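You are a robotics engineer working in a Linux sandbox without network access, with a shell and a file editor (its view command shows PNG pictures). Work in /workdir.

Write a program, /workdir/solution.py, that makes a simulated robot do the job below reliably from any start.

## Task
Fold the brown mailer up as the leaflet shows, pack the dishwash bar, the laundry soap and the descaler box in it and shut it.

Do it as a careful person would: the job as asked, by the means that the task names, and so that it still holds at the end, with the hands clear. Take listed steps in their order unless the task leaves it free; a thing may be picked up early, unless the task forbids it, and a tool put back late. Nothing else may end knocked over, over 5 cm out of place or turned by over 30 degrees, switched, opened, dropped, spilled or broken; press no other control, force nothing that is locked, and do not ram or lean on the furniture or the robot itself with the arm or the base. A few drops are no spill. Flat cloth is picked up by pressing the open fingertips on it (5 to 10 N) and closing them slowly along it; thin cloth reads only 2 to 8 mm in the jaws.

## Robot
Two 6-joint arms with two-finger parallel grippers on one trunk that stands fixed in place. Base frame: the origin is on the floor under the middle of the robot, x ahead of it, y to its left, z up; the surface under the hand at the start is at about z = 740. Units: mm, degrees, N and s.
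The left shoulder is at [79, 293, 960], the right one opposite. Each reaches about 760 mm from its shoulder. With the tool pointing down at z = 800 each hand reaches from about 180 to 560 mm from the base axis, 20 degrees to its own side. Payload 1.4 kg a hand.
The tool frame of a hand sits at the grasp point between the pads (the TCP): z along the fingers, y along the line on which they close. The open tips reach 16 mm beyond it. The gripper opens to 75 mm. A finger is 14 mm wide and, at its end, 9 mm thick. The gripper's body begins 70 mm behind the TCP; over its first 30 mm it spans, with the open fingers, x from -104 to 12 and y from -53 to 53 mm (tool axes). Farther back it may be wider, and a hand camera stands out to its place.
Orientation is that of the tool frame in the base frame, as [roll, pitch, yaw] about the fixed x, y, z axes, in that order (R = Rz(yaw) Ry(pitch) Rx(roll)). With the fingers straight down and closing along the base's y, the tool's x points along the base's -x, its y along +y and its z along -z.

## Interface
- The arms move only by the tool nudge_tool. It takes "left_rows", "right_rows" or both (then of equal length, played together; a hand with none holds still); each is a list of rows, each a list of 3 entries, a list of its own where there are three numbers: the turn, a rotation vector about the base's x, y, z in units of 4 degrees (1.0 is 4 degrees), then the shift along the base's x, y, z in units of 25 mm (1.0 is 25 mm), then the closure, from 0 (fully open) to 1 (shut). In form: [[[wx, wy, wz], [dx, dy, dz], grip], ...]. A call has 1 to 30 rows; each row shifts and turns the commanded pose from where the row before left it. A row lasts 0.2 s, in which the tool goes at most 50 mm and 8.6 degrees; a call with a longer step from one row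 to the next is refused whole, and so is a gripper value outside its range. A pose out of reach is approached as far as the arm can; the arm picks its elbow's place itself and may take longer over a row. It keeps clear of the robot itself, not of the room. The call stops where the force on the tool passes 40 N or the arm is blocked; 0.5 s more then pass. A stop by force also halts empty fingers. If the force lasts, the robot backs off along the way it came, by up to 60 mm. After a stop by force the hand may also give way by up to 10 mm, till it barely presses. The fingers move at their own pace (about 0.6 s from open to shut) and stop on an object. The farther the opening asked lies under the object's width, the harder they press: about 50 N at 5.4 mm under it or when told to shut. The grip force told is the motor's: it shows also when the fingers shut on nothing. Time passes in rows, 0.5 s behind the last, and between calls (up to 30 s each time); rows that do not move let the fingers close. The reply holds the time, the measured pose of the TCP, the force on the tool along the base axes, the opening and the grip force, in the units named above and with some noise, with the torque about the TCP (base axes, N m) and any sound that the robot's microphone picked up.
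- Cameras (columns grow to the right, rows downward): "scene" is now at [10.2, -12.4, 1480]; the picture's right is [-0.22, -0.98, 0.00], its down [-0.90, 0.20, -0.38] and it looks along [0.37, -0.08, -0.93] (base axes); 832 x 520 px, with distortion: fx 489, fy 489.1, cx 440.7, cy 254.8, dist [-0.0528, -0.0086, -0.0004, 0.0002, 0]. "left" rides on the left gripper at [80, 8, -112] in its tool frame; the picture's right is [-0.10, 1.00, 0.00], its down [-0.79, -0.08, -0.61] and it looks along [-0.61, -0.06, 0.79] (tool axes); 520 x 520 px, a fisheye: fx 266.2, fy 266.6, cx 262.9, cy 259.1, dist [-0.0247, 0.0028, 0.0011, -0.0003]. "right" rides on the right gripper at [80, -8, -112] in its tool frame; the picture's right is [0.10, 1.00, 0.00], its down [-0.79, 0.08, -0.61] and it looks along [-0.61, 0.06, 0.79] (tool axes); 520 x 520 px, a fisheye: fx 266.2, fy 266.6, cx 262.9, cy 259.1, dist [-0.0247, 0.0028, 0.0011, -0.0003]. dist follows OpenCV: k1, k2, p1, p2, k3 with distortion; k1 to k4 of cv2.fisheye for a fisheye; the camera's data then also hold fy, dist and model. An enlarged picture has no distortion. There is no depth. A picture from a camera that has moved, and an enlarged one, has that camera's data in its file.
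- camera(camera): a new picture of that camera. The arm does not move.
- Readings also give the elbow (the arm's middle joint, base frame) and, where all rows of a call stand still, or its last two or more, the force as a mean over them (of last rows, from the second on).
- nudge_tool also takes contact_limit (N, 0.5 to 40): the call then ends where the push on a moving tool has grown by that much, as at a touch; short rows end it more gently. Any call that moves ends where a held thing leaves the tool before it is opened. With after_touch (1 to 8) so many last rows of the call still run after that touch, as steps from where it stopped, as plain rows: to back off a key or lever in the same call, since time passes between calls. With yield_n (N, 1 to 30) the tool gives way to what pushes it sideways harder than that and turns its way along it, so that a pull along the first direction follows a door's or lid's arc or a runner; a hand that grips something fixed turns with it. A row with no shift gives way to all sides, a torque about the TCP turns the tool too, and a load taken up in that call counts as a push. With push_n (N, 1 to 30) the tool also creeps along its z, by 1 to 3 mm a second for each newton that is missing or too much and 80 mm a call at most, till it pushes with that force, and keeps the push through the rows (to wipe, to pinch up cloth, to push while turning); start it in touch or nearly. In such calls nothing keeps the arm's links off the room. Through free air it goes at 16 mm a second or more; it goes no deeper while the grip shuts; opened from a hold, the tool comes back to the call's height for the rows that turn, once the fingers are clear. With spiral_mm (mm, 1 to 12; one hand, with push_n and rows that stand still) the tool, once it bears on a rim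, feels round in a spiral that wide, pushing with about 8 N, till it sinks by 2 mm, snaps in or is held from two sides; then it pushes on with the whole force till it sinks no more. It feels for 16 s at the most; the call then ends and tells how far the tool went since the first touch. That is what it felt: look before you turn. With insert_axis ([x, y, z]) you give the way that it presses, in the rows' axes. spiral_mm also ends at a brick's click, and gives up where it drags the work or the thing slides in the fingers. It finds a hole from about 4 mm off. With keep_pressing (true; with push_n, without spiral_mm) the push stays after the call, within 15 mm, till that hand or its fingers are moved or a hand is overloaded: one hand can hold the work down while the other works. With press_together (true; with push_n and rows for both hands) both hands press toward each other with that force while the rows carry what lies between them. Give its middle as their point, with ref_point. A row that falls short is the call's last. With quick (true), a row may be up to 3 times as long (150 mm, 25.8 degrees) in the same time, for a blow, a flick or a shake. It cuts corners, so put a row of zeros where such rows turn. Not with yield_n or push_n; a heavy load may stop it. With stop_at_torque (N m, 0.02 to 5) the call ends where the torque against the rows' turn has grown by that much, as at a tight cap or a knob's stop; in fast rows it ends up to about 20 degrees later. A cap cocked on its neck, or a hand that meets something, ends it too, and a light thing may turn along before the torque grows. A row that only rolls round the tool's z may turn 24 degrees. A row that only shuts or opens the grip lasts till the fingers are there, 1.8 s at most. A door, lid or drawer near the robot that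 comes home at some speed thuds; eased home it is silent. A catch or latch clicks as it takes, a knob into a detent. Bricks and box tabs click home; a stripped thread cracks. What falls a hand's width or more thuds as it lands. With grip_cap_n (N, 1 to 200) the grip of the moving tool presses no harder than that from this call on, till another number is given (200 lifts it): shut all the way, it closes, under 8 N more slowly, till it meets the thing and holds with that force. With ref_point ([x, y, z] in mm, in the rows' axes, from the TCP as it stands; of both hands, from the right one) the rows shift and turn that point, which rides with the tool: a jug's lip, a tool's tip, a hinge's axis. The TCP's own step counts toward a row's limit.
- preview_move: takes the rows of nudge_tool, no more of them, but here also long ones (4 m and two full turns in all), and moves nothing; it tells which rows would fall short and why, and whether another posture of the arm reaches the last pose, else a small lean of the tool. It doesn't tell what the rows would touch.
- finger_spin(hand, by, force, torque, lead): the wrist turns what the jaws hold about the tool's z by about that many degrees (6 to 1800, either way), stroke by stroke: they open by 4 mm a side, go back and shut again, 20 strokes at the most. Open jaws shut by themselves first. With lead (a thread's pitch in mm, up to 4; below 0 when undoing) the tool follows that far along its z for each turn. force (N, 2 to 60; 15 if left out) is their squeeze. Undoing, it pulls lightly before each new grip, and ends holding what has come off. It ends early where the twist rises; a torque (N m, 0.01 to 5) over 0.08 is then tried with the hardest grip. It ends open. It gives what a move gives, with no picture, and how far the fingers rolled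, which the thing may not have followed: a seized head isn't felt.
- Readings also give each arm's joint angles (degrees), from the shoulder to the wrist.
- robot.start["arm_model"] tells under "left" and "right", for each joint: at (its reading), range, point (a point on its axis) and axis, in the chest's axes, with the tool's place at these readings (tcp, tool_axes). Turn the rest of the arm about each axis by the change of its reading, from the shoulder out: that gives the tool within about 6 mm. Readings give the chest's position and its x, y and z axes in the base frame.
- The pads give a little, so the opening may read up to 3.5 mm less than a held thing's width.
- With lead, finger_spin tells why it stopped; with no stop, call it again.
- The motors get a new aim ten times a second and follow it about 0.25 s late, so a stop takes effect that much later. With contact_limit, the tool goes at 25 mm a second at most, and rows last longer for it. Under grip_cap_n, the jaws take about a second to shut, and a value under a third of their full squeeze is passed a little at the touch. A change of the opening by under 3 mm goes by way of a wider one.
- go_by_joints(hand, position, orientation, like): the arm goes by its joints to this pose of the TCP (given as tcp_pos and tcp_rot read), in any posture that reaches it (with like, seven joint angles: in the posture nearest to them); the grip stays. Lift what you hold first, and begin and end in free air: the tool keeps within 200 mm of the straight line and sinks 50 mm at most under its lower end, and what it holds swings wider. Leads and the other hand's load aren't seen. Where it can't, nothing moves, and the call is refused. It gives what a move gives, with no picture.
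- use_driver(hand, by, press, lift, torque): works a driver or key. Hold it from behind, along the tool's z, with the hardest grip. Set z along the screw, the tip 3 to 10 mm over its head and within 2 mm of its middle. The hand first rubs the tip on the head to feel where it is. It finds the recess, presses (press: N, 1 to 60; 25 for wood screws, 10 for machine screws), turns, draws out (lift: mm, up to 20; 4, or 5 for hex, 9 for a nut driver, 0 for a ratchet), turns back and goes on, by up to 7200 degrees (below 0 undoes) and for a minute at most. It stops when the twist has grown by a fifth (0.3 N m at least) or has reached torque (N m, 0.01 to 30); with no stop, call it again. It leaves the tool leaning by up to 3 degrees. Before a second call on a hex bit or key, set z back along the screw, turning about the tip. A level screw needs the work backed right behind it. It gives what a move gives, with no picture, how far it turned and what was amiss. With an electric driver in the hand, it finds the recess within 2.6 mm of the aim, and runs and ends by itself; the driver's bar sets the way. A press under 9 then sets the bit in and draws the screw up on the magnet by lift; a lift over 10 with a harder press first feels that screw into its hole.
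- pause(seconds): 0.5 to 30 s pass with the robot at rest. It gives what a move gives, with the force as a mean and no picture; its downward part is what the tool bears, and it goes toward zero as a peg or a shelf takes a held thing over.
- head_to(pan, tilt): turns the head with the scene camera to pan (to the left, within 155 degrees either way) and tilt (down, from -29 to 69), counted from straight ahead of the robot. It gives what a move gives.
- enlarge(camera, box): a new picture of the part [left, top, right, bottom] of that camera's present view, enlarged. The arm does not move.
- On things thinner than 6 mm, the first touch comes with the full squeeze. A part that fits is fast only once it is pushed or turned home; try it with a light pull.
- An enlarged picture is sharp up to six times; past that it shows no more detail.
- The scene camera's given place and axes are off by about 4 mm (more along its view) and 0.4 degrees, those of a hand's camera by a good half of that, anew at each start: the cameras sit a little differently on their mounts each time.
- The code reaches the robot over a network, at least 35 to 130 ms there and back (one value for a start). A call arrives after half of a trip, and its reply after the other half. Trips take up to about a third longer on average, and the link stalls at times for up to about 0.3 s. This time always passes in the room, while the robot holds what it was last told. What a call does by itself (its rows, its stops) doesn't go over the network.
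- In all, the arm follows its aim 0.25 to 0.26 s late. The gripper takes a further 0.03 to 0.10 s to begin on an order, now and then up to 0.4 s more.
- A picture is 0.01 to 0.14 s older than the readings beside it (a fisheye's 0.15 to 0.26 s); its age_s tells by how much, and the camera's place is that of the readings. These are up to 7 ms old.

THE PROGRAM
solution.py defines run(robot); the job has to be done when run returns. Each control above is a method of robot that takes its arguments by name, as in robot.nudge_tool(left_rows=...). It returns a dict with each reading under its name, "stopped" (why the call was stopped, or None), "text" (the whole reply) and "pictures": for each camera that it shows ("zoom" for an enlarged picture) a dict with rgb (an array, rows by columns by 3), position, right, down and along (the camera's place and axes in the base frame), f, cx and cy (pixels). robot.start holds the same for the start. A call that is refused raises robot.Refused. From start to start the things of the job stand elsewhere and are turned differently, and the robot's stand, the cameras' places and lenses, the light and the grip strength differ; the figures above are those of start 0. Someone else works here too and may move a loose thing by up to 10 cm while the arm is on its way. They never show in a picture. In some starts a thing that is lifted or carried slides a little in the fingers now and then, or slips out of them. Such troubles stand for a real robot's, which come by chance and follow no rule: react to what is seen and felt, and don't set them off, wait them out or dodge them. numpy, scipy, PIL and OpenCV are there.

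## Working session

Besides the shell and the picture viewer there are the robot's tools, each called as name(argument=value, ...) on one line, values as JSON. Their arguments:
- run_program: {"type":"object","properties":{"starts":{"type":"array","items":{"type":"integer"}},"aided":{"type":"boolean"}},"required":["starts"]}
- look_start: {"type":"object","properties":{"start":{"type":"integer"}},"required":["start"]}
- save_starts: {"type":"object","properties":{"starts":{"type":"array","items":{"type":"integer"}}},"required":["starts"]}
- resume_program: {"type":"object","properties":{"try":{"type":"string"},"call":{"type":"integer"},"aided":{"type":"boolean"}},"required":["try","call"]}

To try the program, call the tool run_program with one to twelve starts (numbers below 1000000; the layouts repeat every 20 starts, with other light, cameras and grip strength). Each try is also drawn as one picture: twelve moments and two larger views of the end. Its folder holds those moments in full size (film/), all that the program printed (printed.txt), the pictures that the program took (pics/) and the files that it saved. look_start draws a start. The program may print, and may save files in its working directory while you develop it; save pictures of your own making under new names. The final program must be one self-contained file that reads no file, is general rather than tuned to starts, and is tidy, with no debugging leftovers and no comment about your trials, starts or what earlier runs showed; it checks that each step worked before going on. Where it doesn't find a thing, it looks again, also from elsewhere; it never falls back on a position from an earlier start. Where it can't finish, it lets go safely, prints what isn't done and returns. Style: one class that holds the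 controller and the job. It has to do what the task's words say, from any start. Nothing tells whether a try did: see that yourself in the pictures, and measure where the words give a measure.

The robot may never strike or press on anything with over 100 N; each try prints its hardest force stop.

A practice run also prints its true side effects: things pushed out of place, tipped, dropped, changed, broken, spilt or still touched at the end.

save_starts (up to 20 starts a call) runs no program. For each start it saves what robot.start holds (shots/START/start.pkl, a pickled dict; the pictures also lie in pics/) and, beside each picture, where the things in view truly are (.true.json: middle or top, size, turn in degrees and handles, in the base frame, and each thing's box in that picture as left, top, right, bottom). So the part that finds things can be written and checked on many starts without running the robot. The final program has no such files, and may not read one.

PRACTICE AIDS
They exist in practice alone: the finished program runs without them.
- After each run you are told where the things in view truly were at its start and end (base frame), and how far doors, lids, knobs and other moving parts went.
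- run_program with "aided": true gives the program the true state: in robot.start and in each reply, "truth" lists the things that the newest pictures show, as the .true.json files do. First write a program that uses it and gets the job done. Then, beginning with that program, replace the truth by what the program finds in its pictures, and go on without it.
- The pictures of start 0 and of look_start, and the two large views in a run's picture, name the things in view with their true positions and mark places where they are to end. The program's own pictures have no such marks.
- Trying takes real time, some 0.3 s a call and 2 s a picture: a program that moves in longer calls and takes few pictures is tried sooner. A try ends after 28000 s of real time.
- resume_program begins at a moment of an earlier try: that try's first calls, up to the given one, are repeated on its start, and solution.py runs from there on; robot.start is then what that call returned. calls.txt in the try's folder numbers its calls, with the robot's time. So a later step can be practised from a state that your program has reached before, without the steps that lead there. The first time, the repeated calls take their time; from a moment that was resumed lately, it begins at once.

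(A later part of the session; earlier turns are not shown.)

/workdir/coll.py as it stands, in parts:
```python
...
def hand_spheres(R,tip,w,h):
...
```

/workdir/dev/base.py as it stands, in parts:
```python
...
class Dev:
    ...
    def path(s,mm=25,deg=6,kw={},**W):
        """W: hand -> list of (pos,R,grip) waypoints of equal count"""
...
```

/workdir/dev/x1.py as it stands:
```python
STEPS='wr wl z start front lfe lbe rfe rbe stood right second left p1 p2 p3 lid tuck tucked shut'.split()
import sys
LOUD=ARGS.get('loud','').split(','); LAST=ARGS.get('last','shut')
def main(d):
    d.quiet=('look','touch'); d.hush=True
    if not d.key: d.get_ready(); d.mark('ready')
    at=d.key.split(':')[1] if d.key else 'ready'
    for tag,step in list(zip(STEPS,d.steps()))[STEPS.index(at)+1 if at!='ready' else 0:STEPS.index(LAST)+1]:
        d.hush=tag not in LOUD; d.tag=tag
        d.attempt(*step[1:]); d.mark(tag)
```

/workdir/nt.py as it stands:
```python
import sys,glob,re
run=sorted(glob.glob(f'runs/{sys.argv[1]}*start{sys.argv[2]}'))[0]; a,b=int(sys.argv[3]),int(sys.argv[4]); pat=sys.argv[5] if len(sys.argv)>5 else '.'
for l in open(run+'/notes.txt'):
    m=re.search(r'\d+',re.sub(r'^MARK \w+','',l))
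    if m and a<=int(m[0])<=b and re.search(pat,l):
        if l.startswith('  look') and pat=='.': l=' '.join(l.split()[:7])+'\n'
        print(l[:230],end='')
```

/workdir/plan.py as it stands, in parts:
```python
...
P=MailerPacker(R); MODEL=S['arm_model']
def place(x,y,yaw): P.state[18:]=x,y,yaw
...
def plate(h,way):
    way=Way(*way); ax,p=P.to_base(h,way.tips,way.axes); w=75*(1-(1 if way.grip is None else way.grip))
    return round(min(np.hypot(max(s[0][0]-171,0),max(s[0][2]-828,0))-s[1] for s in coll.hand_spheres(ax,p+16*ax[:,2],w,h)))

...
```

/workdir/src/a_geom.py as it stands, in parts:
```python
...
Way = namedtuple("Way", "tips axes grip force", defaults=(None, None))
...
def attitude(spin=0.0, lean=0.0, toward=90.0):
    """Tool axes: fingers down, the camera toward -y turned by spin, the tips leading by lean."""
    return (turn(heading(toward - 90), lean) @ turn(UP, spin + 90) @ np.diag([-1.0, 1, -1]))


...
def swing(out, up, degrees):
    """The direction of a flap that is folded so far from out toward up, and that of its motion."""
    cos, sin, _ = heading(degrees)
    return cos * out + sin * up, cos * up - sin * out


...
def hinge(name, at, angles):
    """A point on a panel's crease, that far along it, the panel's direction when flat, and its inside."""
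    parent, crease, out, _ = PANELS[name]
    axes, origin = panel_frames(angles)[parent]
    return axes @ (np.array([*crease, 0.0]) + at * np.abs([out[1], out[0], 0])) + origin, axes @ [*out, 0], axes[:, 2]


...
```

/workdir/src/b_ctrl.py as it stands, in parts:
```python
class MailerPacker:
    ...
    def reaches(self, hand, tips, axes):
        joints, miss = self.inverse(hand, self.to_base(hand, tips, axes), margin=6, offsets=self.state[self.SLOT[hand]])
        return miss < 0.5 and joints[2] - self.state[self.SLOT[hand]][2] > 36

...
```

```bash
cd /workdir && python3 nt.py 113 0 247 292 '^[0-9Mi]' | grep -v press | cut -c1-130;  python3 nt.py 113 3 245 252 '^[0-9Mi]' | grep -v press | cut -c1-130; python3 nt.py 113 0 29 101 '^[0-9Mi]|look' | cut -c1-100 | awk 'NR%2' | head -24; cat > tmp/p2.py <<'E'
import sys; sys.path.insert(0,'/workdir')
from plan import *
for pl in ((342,-93,-102),(352,-80,-106),(362,-80,-100)):
  place(*pl); print(pl,end=' ')
  for y,spin in ((-25,-20),(-25,-35),(-10,-20),(-10,-35),(-10,-45)):
    ws=[]
    for a,r in ((4,152),(5,122),(25,117),(50,112),(88,112)):
      root,out,up=hinge('right outer',y,{}); d,o=swing(out,up,a); ws.append(Way(root+r*d-4*o,attitude(spin,np.interp(a,[20,60],[35,25]),180),1.))
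    print((y,spin),min(plate('right',w) for w in ws),int(all(P.reaches('right',*w[:2]) for w in ws)),round(min(min(s[0][2]-s[1] for s in coll.hand_spheres(w.axes,w.tips,0,'right') if s[2]!='fin') for w in ws)),end=' | ')
  print()
E
python3 tmp/p2.py
```

```text
MARK lbe 247 bw=66 lbe=93 l=-68 fw=81 rbe=-6 llw=95 rfe=-10 rlw=90 tf=-1 lfe=92 M=(359,-160,-100,0)
256 follow [-1. -6.  0.] r:150,-66,28 lag3,-2,-1 F0,-2,1 w0.3 fw=92 rfe=25
257 follow [ 1. -1.  0.] r:142,-49,32 lag2,-1,0 F0,-1,0 w0.3 fw=90 rfe=48
258 follow [1. 2. 0.] r:128,-37,35 lag4,-1,0 F1,-2,0 w0.3 fw=89 rfe=73
259 follow [-1.  4.  0.] r:108,-32,35 lag5,-1,-1 F0,3,-1 w0.3 rfe=102
260 follow [-2.  4.  0.] r:89,-36,35 lag5,0,0 F1,0,-2 w0.3 fw=84 rfe=130
261 follow [-1.  3.  0.] r:72,-48,33 lag3,1,-1 F0,1,1 w0.3 fw=80 rfe=155
261 right front ear r:72,-48,33 lag3,1,-1 F0,1,1 w0.3 
264 right front ear r:106,-28,99 lag2,-1,-1 F0,-2,0 w0.3 rfe=92
inspect 269 seen/true {'right front ear': (-2, 92)}
278 follow [ 3. -9.  0.] r:146,-60,30 lag-1,1,0 F1,-1,0 w0.3 
279 follow [ 1. -3.  0.] r:147,-65,29 lag-1,1,-1 F0,1,-1 w0.3 
280 follow [ 1. -0.  0.] r:141,-49,33 lag0,2,-1 F0,-3,0 w0.3 
281 follow [2. 0. 0.] r:124,-35,36 lag-1,4,-1 F1,-2,1 w0.3 
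282 follow [-1.  5.  0.] r:107,-34,35 lag1,3,-2 F0,-1,0 w0.3 rfe=112
283 follow [-1.  5.  0.] r:88,-39,35 lag0,2,-2 F-1,1,0 w0.3 rfe=135
284 follow [-3.  4.  0.] r:74,-50,32 lag1,3,-3 F-1,2,1 w0.3 fw=79 rfe=158
284 right front ear r:74,-50,32 lag1,3,-3 F-1,2,1 w0.3 
287 right front ear r:97,-24,100 lag0,0,0 F-2,3,-1 w0.3 rfe=95 lfe=88 M=(358,-159,-101,0)
inspect 292 seen/true {'lid': (-61, -68)}
MARK rfe 292 bw=66 lbe=86 l=-68 fw=79 rbe=-6 llw=95 rfe=95 rlw=90 tf=-1 lfe=88 M=(358,-158,-101,0)
245 right front ear r:104,-30,99 lag1,1,-1 F0,0,0 w0.0 rfe=92
inspect 250 seen/true {'lid': (-60, -69), 'right front ear': (-2, 92)}
MARK ready 29 M=(272,-117,-77,0)
  look 40 right 155 0.97 M 283,-126,-69 
  look 51 right 153 0.97 M 289,-133,-67 
  look 62 right 165 0.98 M 296,-135,-65 
  look 74 right 172 0.97 M 308,-137,-61 
  look 83 right 110 0.92 M 308,-139,-61 rw=-0
87 lift r:103,201,20 lag34,1,-4 F8,-1,-1 w74.8 rlw=15
90 lift r:102,199,24 lag35,-1,-5 F10,0,0 w75.1 rlw=20
93 lift r:100,201,26 lag32,1,-3 F9,3,1 w74.9 rlw=27
95 press 5.7 r:47,201,15 lag1,-3,8 F1,1,8 w22.3 
MARK wr 101 rlw=94 M=(310,-140,-62,0)Traceback (most recent call last):
  File "/workdir/tmp/p2.py", line 2, in <module>
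    from plan import *
  File "/workdir/plan.py", line 2, in <module>
    import pickle,glob,numpy as np,coll
  File "/workdir/coll.py", line 2, in <module>
    from scipy.spatial.transform import Rotation as Rot
    from ._kdtree import *
    from ._ckdtree import cKDTree, cKDTreeNode  # type: ignore[import-not-found]
    ^^^^^^^^^^^^^^^^^^^^^^^^^^^^^^^^^^^^^^^^^^
  File "scipy/spatial/_ckdtree.pyx", line 11, in init scipy.spatial._ckdtree
    from ._base import *
    from ._sputils import (asmatrix, check_reshape_kwargs, check_shape,
                           get_sum_dtype, isdense, isscalarlike, _todata,
                           matrix, validateaxis, getdtype, is_pydata_spmatrix)
    from scipy._lib._util import np_long, np_ulong
    from scipy._lib._array_api import (Array, array_namespace, is_lazy_array,
                                       is_numpy, is_marray, xp_result_device,
                                       xp_size, xp_result_type)
    from scipy._lib.array_api_compat import (
    ...<11 lines>...
    )
    from numpy import *  # noqa: F403  # pyright: ignore[reportWildcardImportFromLibrary]
    ^^^^^^^^^^^^^^^^^^^
  File "<frozen importlib._bootstrap>", line 1418, in _handle_fromlist
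  File "<frozen importlib._bootstrap>", line 1420, in _handle_fromlist
    import numpy.testing as testing
    from ._private import extbuild
    import pathlib
    from ._local import *
    import ntpath
  File "<frozen importlib._bootstrap>", line 1360, in _find_and_load
  File "<frozen importlib._bootstrap>", line 1331, in _find_and_load_unlocked
  File "<frozen importlib._bootstrap>", line 935, in _load_unlocked
  File "<frozen importlib._bootstrap>", line 1176, in exec_module
  File "<frozen ntpath>", line 172, in <module>
  File "/workdir/nt.py", line 2, in <module>
    run=sorted(glob.glob(f'runs/{sys.argv[1]}*start{sys.argv[2]}'))[0]; a,b=int(sys.argv[3]),int(sys.argv[4]); pat=sys.argv[5] if len(sys.argv)>5 else '.'
                                 ~~~~~~~~^^^
IndexError: list index out of range
```

```bash
cd /workdir && mv nt.py notes.py; rm -rf __pycache__/nt.*; ls; wc -l src/*.py dev/x1.py; cat src/a_geom.py
```

```text
build.py
cal.py
cal2.py
coll.py
dev
dry.py
ed.py
kin.py
lg.py
mont.py
notes.py
pics
plan.py
runs
shots
show.sh
solution.py
src
start0
t_find.py
tipcal.py
tmp
tools.py
tv.py
vis.py
  395 src/a_geom.py
  362 src/b_ctrl.py
  494 src/c_job.py
  221 src/d_pack.py
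   87 src/dev.py
   53 src/e_main.py
   10 dev/x1.py
 1622 total
"""Folds a roll-end mailer, packs three products in it and shuts it.

Lengths are in mm and angles in degrees. The mailer's frame has its origin on the table under
the middle of the floor panel, x to the right, y toward the lid and z up.
"""
import re
from collections import namedtuple
from functools import partial

import cv2
import numpy as np
from scipy.ndimage import map_coordinates
from scipy.spatial.transform import Rotation

HANDS = ("left", "right")
SIDE = {"left": -1, "right": 1}
OTHER = {"left": "right", "right": "left"}
TABLE_Z = 740.0
CREASING_PLACE = (315.0, -58.0)               # x and yaw of the blank while its wings and back wall are folded
WORK_PLACE = (362.0, -100.0)                  # x and yaw at which the hands reach the front wall and the sides
PACKING_PLACE = (355.0, -65.0, -112.0)        # x, y and yaw of the box while it is packed and shut
TIP = np.array([0.0, 0.0, 16.0])             # end of the fingers in the tool frame
TIP_CORNER = np.array([6.5, 0.0, 14.0])      # the corner of it that the hand's camera sees
JOINTS = [0, 1, 3, 4, 5, 6]                  # the entries of a joint reading that move
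STIFFNESS = np.array([340, 400, 400, 14, 14, 13.0])   # of the joints, N m / rad
UP = np.array([0.0, 0.0, 1.0])
SLOTS = (58, 7, -56)                         # where the products go across the box, in the order of packing
# Each product's length and width, and the colour channel that rules its pack.
PRODUCTS = {"descaler box": (70, 50, 0), "laundry soap": (80, 45, 2), "dishwash bar": (75, 48, 1)}
RULING = ((1, 1.9, 1.9), (1.2, 1, 1.55), (1.75, 1.15, 1))   # by how much it exceeds red, green and blue

# A point on a hand's way. Without a grip the fingers keep theirs; the force is what the tips exert.
Way = namedtuple("Way", "tips axes grip force", defaults=(None, None))


def turn(axis, degrees):
    """Rotation matrix about an axis."""
    x, y, z = np.asarray(axis, float) / np.linalg.norm(axis)
    k = np.array([[0, -z, y], [z, 0, -x], [-y, x, 0]])
    a = np.radians(degrees)
    return np.eye(3) + np.sin(a) * k + (1 - np.cos(a)) * k @ k


def turn_vector(matrix):
    """Rotation vector of a matrix, in degrees."""
    return Rotation.from_matrix(matrix).as_rotvec(degrees=True)


def turn_by(vector):
    return Rotation.from_rotvec(vector, degrees=True).as_matrix()


def heading(degrees):
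    a = np.radians(degrees)
    return np.array([np.cos(a), np.sin(a), 0.0])


def attitude(spin=0.0, lean=0.0, toward=90.0):
    """Tool axes: fingers down, the camera toward -y turned by spin, the tips leading by lean."""
    return (turn(heading(toward - 90), lean) @ turn(UP, spin + 90) @ np.diag([-1.0, 1, -1]))


def pad_way(point, axes, facing, opening, force=None):
    """The Way that puts the tip of the pad that faces a direction at a point."""
    across = axes[:, 1] * np.sign(axes[:, 1] @ facing)
    return Way(point + across * opening / 2, axes, 1 - opening / 75, force)


def swing(out, up, degrees):
    """The direction of a flap that is folded so far from out toward up, and that of its motion."""
    cos, sin, _ = heading(degrees)
    return cos * out + sin * up, cos * up - sin * out


def blank_panels():
    """The die cut: name -> (parent, point on the crease, outward direction, outline)."""
    corner = [(70 + 22 * np.cos(a), 292.5 + 22 * np.sin(a)) for a in np.linspace(0, np.pi / 2, 5)]
    panels = {
        "floor": (None, None, None, [(-108.2, -66.5), (108.2, -66.5), (108.2, 66.5), (-108.2, 66.5)]),
        "front": ("floor", (0, -66.5), (0, -1),
                  [(-105, -66.5), (-105, -128.8), (-11, -128.8), (-7.8, -121), (0, -117.8),
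                   (7.8, -121), (11, -128.8), (105, -128.8), (105, -66.5)]),
        "back": ("floor", (0, 66.5), (0, 1), [(-105, 66.5), (105, 66.5), (105, 129.5), (-105, 129.5)]),
        "lid": ("back", (0, 129.5), (0, 1), [(-97, 129.5), (97, 129.5), (97, 258.5), (-97, 258.5)]),
        "tuck": ("lid", (0, 258.5), (0, 1),
                 [(92, 258.5)] + corner + [(-x, y) for x, y in corner[::-1]] + [(-92, 258.5)]),
    }
    ear = [(105, 69.5), (163, 69.5), (167, 73), (167, 110.5), (142, 123.5), (105, 127)]
    wing = [(97, 250), (150, 232), (150, 185), (141, 169), (132, 156), (123, 145), (115, 138),
            (107, 133.5), (97, 131)]
    inner = [(177.8, 63.5), (238.5, 60.5), (238.5, 48), (241.5, 47), (241.5, 22), (238.5, 21)]
    for hand, s in SIDE.items():
        for name, parent, crease, outline in (
                ("back ear", "back", 105, ear),
                ("front ear", "front", 105, [(x, -y) for x, y in ear]),
                ("wing", "lid", 97, wing),
                ("outer", "floor", 108.2, [(108.2, -67.5), (171.3, -67.5), (171.3, 67.5), (108.2, 67.5)]),
                ("top", f"{hand} outer", 171.3, [(171.3, -63.5), (177.8, -63.5), (177.8, 63.5), (171.3, 63.5)]),
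                ("inner", f"{hand} top", 177.8, inner + [(x, -y) for x, y in inner[::-1]])):
            panels[f"{hand} {name}"] = (parent, (s * crease, 0), (s, 0), [(s * x, y) for x, y in outline])
    return panels


def rim_of(outline, step=5.0):
    """An outline as a fine polygon, with sample points on it and their anticlockwise tangents."""
    a = np.c_[np.array(outline, float), np.zeros(len(outline))]
    b = np.roll(a, -1, 0)
    sense = np.sign(np.cross(a, b)[:, 2].sum())
    polygon, points, tangents = [], [], []
    for p, q in zip(a, b):
        length = np.linalg.norm(q - p)
        n = max(1, round(length / step))
        polygon += [p + (q - p) * k / n for k in range(n)]
        if length > 7:
            points += [p + (q - p) * (k + 0.5) / n for k in range(n)]
            tangents += [sense * (q - p) / length] * n
    return np.array(polygon), np.array(points).reshape(-1, 3), np.array(tangents).reshape(-1, 3)


PANELS = blank_panels()
RIMS = {name: rim_of(panel[3]) for name, panel in PANELS.items()}
DIE = np.full((700, 700), -1.0)              # the number of the panel at each mm of the flat die cut
for number, (rim, _, _) in enumerate(RIMS.values()):
    cv2.fillPoly(DIE, [np.round(rim[:, :2] + 350).astype(np.int32)], number)


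def panel_at(points):
    u, v = np.clip(np.nan_to_num(points[:, :2]) + 350.5, 0, 699).astype(int).T
    return DIE[v, u]


def panel_frames(angles):
    """For each panel, the turn and shift from the flat die cut into the mailer's frame."""
    frames = {"floor": (np.eye(3), 1.5 * UP)}
    for name, (parent, crease, out, _) in list(PANELS.items())[1:]:
        fold = turn([out[1], -out[0], 0], angles.get(name, 0.0))
        crease = np.array([*crease, 0.0])
        axes, origin = frames[parent]
        frames[name] = (axes @ fold, origin + axes @ (crease - fold @ crease))
    return frames


def hinge(name, at, angles):
    """A point on a panel's crease, that far along it, the panel's direction when flat, and its inside."""
    parent, crease, out, _ = PANELS[name]
    axes, origin = panel_frames(angles)[parent]
    return axes @ (np.array([*crease, 0.0]) + at * np.abs([out[1], out[0], 0])) + origin, axes @ [*out, 0], axes[:, 2]


def hangs_on(name, ancestor):
    return name is not None and (name == ancestor or hangs_on(PANELS[name][0], ancestor))


def project(view, points):
    """Pixels of points that are given in the base frame."""
    x, y, z = np.moveaxis((np.asarray(points) - view["position"]) @ view["axes"], -1, 0)
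    k = view.get("dist")
    if view.get("model") == "fisheye":
        r = np.hypot(x, y) + 1e-9
        a = np.arctan2(r, z)
        scale = a * (1 + k[0] * a**2 + k[1] * a**4 + k[2] * a**6 + k[3] * a**8) / r
        x, y = x * scale, y * scale
    else:
        x, y = x / z, y / z
        if k is not None:
            r2 = np.minimum(x * x + y * y, 2.0)
            scale = 1 + k[0] * r2 + k[1] * r2**2 + k[4] * r2**3
            x, y = (x * scale + 2 * k[2] * x * y + k[3] * (r2 + 2 * x * x),
                    y * scale + k[2] * (r2 + 2 * y * y) + 2 * k[3] * x * y)
    return np.stack([view["cx"] + view["f"] * x, view["cy"] + view.get("fy", view["f"]) * y], -1)


def rays(view, pixels):
    """Unit directions in the base frame through these pixels."""
    pixels = np.asarray(pixels, float).reshape(-1, 1, 2)
    matrix = np.array([[view["f"], 0, view["cx"]], [0, view.get("fy", view["f"]), view["cy"]], [0, 0, 1]])
    undistort = cv2.fisheye.undistortPoints if view.get("model") == "fisheye" else cv2.undistortPoints
    xy = undistort(pixels, matrix, np.array(view.get("dist", np.zeros(5)), float))[:, 0]
    d = np.c_[xy, np.ones(len(xy))] @ view["axes"].T
    return d / np.linalg.norm(d, axis=1)[:, None]


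def sample(image, pixels):
    return map_coordinates(image, [pixels[..., 1], pixels[..., 0]], order=1, mode="nearest")


def as_view(picture):
    """A picture with its camera's axes as a matrix and the maps in which edges are looked for."""
    view = {k: v for k, v in picture.items() if v is not None}
    view["position"] = np.array(picture["position"], float)
    view["axes"] = Rotation.from_matrix(
        np.array([picture["right"], picture["down"], picture["along"]], float).T).as_matrix()
    smooth = cv2.GaussianBlur(np.asarray(picture["rgb"], np.float32), (0, 0), 0.7) + 4
    view["light"] = smooth.mean(2)
    view["brown"] = np.log(smooth[..., 0] / smooth[..., 2])
    view["red"] = np.log(smooth[..., 0] / smooth[..., 1])
    view["busy"] = cv2.GaussianBlur(np.hypot(*np.gradient(np.log(view["light"]))), (0, 0), 1.2)
    view["black"] = 1.0 * ((view["light"] < 0.3 * np.percentile(view["light"], 80)) & (view["brown"] < 0.5))
    return view


def card_behind(frames, eye, points):
    """How far behind each point, seen from the eye, the nearest card lies; all in the mailer's frame."""
    nearest = np.full(len(points), np.inf)
    for number, (axes, origin) in enumerate(frames.values()):
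        start, ray = (eye - origin) @ axes, (points - eye) @ axes
        share = -start[2] / np.where(np.abs(ray[:, 2]) > 1e-6, ray[:, 2], 1e-6)
        hit = (share > 0) & (panel_at(start + share[:, None] * ray) == number)
        nearest[hit] = np.minimum(nearest, share)[hit]
    return (nearest - 1) * np.linalg.norm(points - eye, axis=1)


def visible_edges(view, pose, angles):
    """Points on the edges of the mailer that this view would show.

    Gives their places in the base frame, their outward normals in the picture, their panels, and
    which of them lie on the mailer's outline rather than before more card.
    """
    frames, eye = panel_frames(angles), (view["position"] - pose[1]) @ pose[0]
    parts = []
    for name, (axes, origin) in frames.items():
        parent, crease, out, _ = PANELS[name]
        _, rim, along = RIMS[name]
        folded = (np.abs((rim[:, :2] - crease) @ out) < 0.1) & (abs(angles.get(name, 0)) > 40) if parent else False
        parts.append((rim @ axes.T + origin, along @ axes.T, np.tile(axes[:, 2], (len(rim), 1)),
                      [name] * len(rim), np.broadcast_to(folded, len(rim))))
    points, tangents, normals, names, folded = map(np.concatenate, zip(*parts))
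    distance = np.linalg.norm(points - eye, axis=1)[:, None]
    out = np.cross(tangents, points - eye) / distance
    slant = np.linalg.norm(out, axis=1)[:, None] + 1e-9
    out *= np.sign((out * np.cross(tangents, normals)).sum(1))[:, None] / slant
    outer = points + 1.5 * normals * np.sign((out * normals).sum(1))[:, None]
    behind = np.min([card_behind(frames, eye, outer + out * pixels * distance / view["f"]) for pixels in (3, 6)], 0)
    free = np.isinf(behind)
    shown = (free | (behind > 14) | folded) & (card_behind(frames, eye, points) > -5) & (slant[:, 0] > 0.3)
    points = np.where(free[:, None], outer, points) @ pose[0].T + pose[1]
    pixels = project(view, points)
    along = project(view, points + tangents @ pose[0].T) - pixels
    across = np.c_[along[:, 1], -along[:, 0]] / (np.linalg.norm(along, axis=1)[:, None] + 1e-9)
    across *= np.sign(((project(view, points + out @ pose[0].T) - pixels) * across).sum(1))[:, None]
    shown &= ((pixels > 8) & (pixels < np.array(view["light"].shape[::-1]) - 9)).all(1)
    return points[shown], across[shown], names[shown], free[shown]


def inner_edges(view, pixels, normals, reach):
    """How far along each normal an edge with card on both sides lies, and whether one does within reach."""
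    steps = np.arange(-reach - 5, reach + 5.1, 0.5)
    line = pixels[:, None] + normals[:, None] * steps[None, :, None]
    along = np.c_[normals[:, 1], -normals[:, 0]][:, None]
    busy = sum(sample(view["busy"], line + shift * along) for shift in (-2.5, 0, 2.5)) / 3
    card = sample(view["brown"], line) > 0.7 * np.median(sample(view["brown"], pixels))
    at = np.arange(10, len(steps) - 10)
    ridge = busy[:, at] - np.maximum(busy[:, at - 8], busy[:, at + 8])
    ridge = np.where(card[:, at - 10] & card[:, at + 10] & (busy[:, at] >= np.maximum(busy[:, at - 1], busy[:, at + 1])), ridge, 0)
    best = (np.minimum(ridge, 0.05) * (1 - 0.3 * np.abs(steps[at]) / reach)).argmax(1)
    return steps[at[best]], ridge[np.arange(len(line)), best] > 0.014


def card_edges(view, pixels, normals, reach):
    """How far along each normal the card ends, and whether it does so within reach."""
    steps = np.arange(-reach - 4, reach + 4.1, 0.5)
    line = pixels[:, None] + normals[:, None] * steps[None, :, None]
    brown, red, light, black = (sample(view[key], line) for key in ("brown", "red", "light", "black"))
    total = np.c_[np.zeros(len(line)), np.cumsum(brown, 1)]
    at = np.arange(8, len(steps) - 8)
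    drop = (total[:, at] - total[:, at - 6] - total[:, at + 7] + total[:, at + 1]) / 6
    plain = (light[:, at + 6] > 0.4 * light[:, at - 6]) & (black[:, at - 6] + black[:, at + 6] < 0.5)
    drop = np.where(plain & (brown[:, at + 6] > -0.15) & (red[:, at - 6] < 0.8 * brown[:, at - 6]), drop, 0)
    best = (np.minimum(drop, 0.5) * (1 - 0.3 * np.abs(steps[at]) / reach)).argmax(1)
    row, column = np.arange(len(line))[:, None], at[best][:, None]
    inside = brown[row, column - np.arange(5, 8)].mean(1, keepdims=True)
    outside = brown[row, column + np.arange(5, 8)].mean(1, keepdims=True)
    share = np.clip((brown[row, column + np.arange(-4, 5)] - outside) / np.maximum(inside - outside, 0.05), 0, 1)
    return steps[at[best]] + (share.sum(1) - 4.5) / 2, drop[row[:, 0], best] > 0.13


def fit_outline(view, pose, angles, pivot, spread, loose, reaches):
    """Fits the mailer's outline to a view.

    The unknowns are a shift and a turn about the pivot, with the prior covariance spread, and
    the creases in loose (name -> standard deviation).
    """
    prior = np.diag(np.r_[np.zeros(6), [1 / s**2 for s in loose.values()]])
    prior[:6, :6] = np.linalg.inv(spread)
    x = np.zeros(len(prior))
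    fit = {"found": 0, "share": 0.0}
    for reach in reaches:
        rotation = turn_by(x[3:6])
        now = (rotation @ pose[0], rotation @ (pose[1] - pivot) + pivot + x[:3])
        bent = {**angles, **{name: angles.get(name, 0) + a for name, a in zip(loose, x[6:])}}
        points, normals, names, free = visible_edges(view, now, bent)
        pixels = project(view, points)
        lit = sample(view["black"], pixels + 4 * normals) + sample(view["black"], pixels - 4 * normals) < 0.5
        if lit.sum() < 12:
            return {"found": 0, "share": 0.0}
        offset, seen = np.where(free, card_edges(view, pixels, normals, reach), inner_edges(view, pixels, normals, reach))
        tolerance = np.where(free, 1, 1.7)
        slope = np.stack([((project(view, points + 0.1 * e) - pixels) * normals).sum(1) * 10 for e in np.eye(3)], 1)
        columns = [slope, np.radians(np.cross(points - pivot - x[:3], slope))]
        frames = panel_frames(bent)
        for name in loose:
            _, crease, out, _ = PANELS[name]
            axes, origin = now[0] @ frames[name][0], now[0] @ frames[name][1] + now[1]
            sweep = np.cross(axes @ [out[1], -out[0], 0], points - origin - axes @ [*crease, 0])
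            moved = np.isin(names, [n for n in PANELS if hangs_on(n, name)])
            columns.append(np.radians((sweep * slope).sum(1) * moved)[:, None])
        jacobian, step = np.hstack(columns), np.zeros(len(x))
        for k in range(1, 7):
            miss = jacobian @ step - offset
            weight = 0.25 * seen / tolerance**2 / (1 + (miss / np.maximum(0.8 * tolerance, reach * 0.62**k))**2)**2
            information = jacobian.T @ (jacobian * weight[:, None]) + prior
            step -= np.linalg.solve(information, jacobian.T @ (weight * miss) + prior @ (x + step))
        x += step
        good = (seen > 0) & (np.abs(jacobian @ step - offset) < 1.5 * tolerance)
        fit = {"pose": now, "angles": bent, "change": x[:6], "spread": np.linalg.inv(information)[:6, :6],
               "found": int(good.sum()), "share": np.average(good, weights=lit * np.where(free, 1, 0.25)),
               "names": names, "good": good, "lit": lit, "pixels": pixels + normals * offset[:, None]}
    return fit


def search_outline(view, pose, angles, span, twist):
    """The place on the table, within span and twist of a pose, that suits a view best."""
    points, normals, _, free = visible_edges(view, pose, angles)
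    points, normals = points[free], normals[free]
    rim = (points - pose[1]) @ pose[0]
    ahead = rays(view, project(view, points) + 8 * normals) - rays(view, project(view, points))
    ahead = ahead / np.linalg.norm(ahead, axis=1)[:, None] @ pose[0]
    keep = slice(None, None, max(1, len(rim) // 120))
    rim, ahead = rim[keep], ahead[keep]
    usable = (view["light"] > 0.3 * np.percentile(view["light"], 80)) & (view["brown"] > 0) & (view["red"] < 0.6)
    brown = cv2.GaussianBlur(np.clip(view["brown"], 0, 1.2), (0, 0), 1.5)
    size = np.array(brown.shape[::-1])

    def at(image, places):
        u, v = np.moveaxis(np.clip(np.round(project(view, places)).astype(int), 0, size - 1), -1, 0)
        return image[v, u]

    best = pose
    for step, margin in ((16, 14), (5, 6)):
        grid = np.arange(-span, span + 1, step)
        shifts = np.array([(x, y, 0) for x in grid for y in grid])[:, None] + best[1]
        trials = []
        for angle in np.arange(-twist, twist + 0.1, step / 4):
            axes = turn(UP, angle) @ best[0]
            inside, outside = (shifts + (rim + s * margin * ahead) @ axes.T for s in (-1, 1))
            drop = np.clip(at(brown, inside) - at(brown, outside), -0.25, 0.25)
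            score = (drop * (at(usable, inside) & at(usable, outside))).mean(1)
            trials.append((score.max(), axes, shifts[score.argmax(), 0]))
        best = max(trials, key=lambda trial: trial[0])[1:]
        span, twist = 15, 5
    return best


def fingertip_pixel(view, place, direction):
    """The pixel of the dark fingertip that is expected at a place, or None."""
    centre = project(view, place)
    along = project(view, place + direction) - centre
    along /= np.linalg.norm(along)
    across = np.array([-along[1], along[0]])
    scale = view["f"] / np.linalg.norm(place - view["position"])
    steps = np.arange(-10, 10, 0.1) * scale
    patch = sample(np.asarray(view["rgb"], np.float32).max(2),
                   centre + steps[:, None, None] * along + steps[None, :, None] * across)
    dark, bright = np.percentile(patch[:15], 8), np.median(patch[-40:])
    count, labels = cv2.connectedComponents((patch < (dark + bright) / 2).astype(np.uint8))
    if count < 2 or bright < 1.8 * dark or not labels[0].any():
        return None
    finger = labels == np.bincount(labels[0][labels[0] > 0]).argmax()
    end = np.flatnonzero(finger.sum(1) >= 6).max()
    columns = np.nonzero(finger[max(end - 10, 0):end + 1])[1]
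    if end > len(steps) - 10 or np.ptp(columns) > 45:
        return None
    return centre + steps[end] * along + steps[columns].mean() * across


def find_product(view, name, centre, span, height=TABLE_Z + 12):
    """A product's middle and the heading of its long side, looked for within span of a place."""
    length, width, channel = PRODUCTS[name]
    steps = np.arange(-span, span + 1.0)
    x, y = np.meshgrid(centre[0] + steps, centre[1] + steps)
    pixels = project(view, np.stack([x, y, np.full_like(x, height)], -1)).astype(np.float32)
    top = cv2.remap(np.asarray(view["rgb"]), pixels[..., 0], pixels[..., 1], cv2.INTER_LINEAR)
    top = cv2.GaussianBlur(top.astype(np.float32), (0, 0), 1.0) + 4
    mask = (top[..., [channel]] >= top * RULING[channel]).all(2).astype(np.uint8)
    mask = cv2.morphologyEx(mask, cv2.MORPH_OPEN, np.ones((3, 3)))
    mask = cv2.morphologyEx(mask, cv2.MORPH_CLOSE, cv2.getStructuringElement(cv2.MORPH_ELLIPSE, (27, 27)))
    best, least = None, 22.0
    for contour in cv2.findContours(mask, cv2.RETR_EXTERNAL, cv2.CHAIN_APPROX_SIMPLE)[0]:
        (u, v), (a, b), angle = cv2.minAreaRect(contour)
        miss = np.hypot(max(a, b) - length - 2, min(a, b) - width - 2)
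        if miss < least and cv2.contourArea(cv2.convexHull(contour)) > 0.8 * a * b:
            best, least = (np.array([centre[0] + u - span, centre[1] + v - span, height]), angle + 90 * (a < b)), miss
    return best
```

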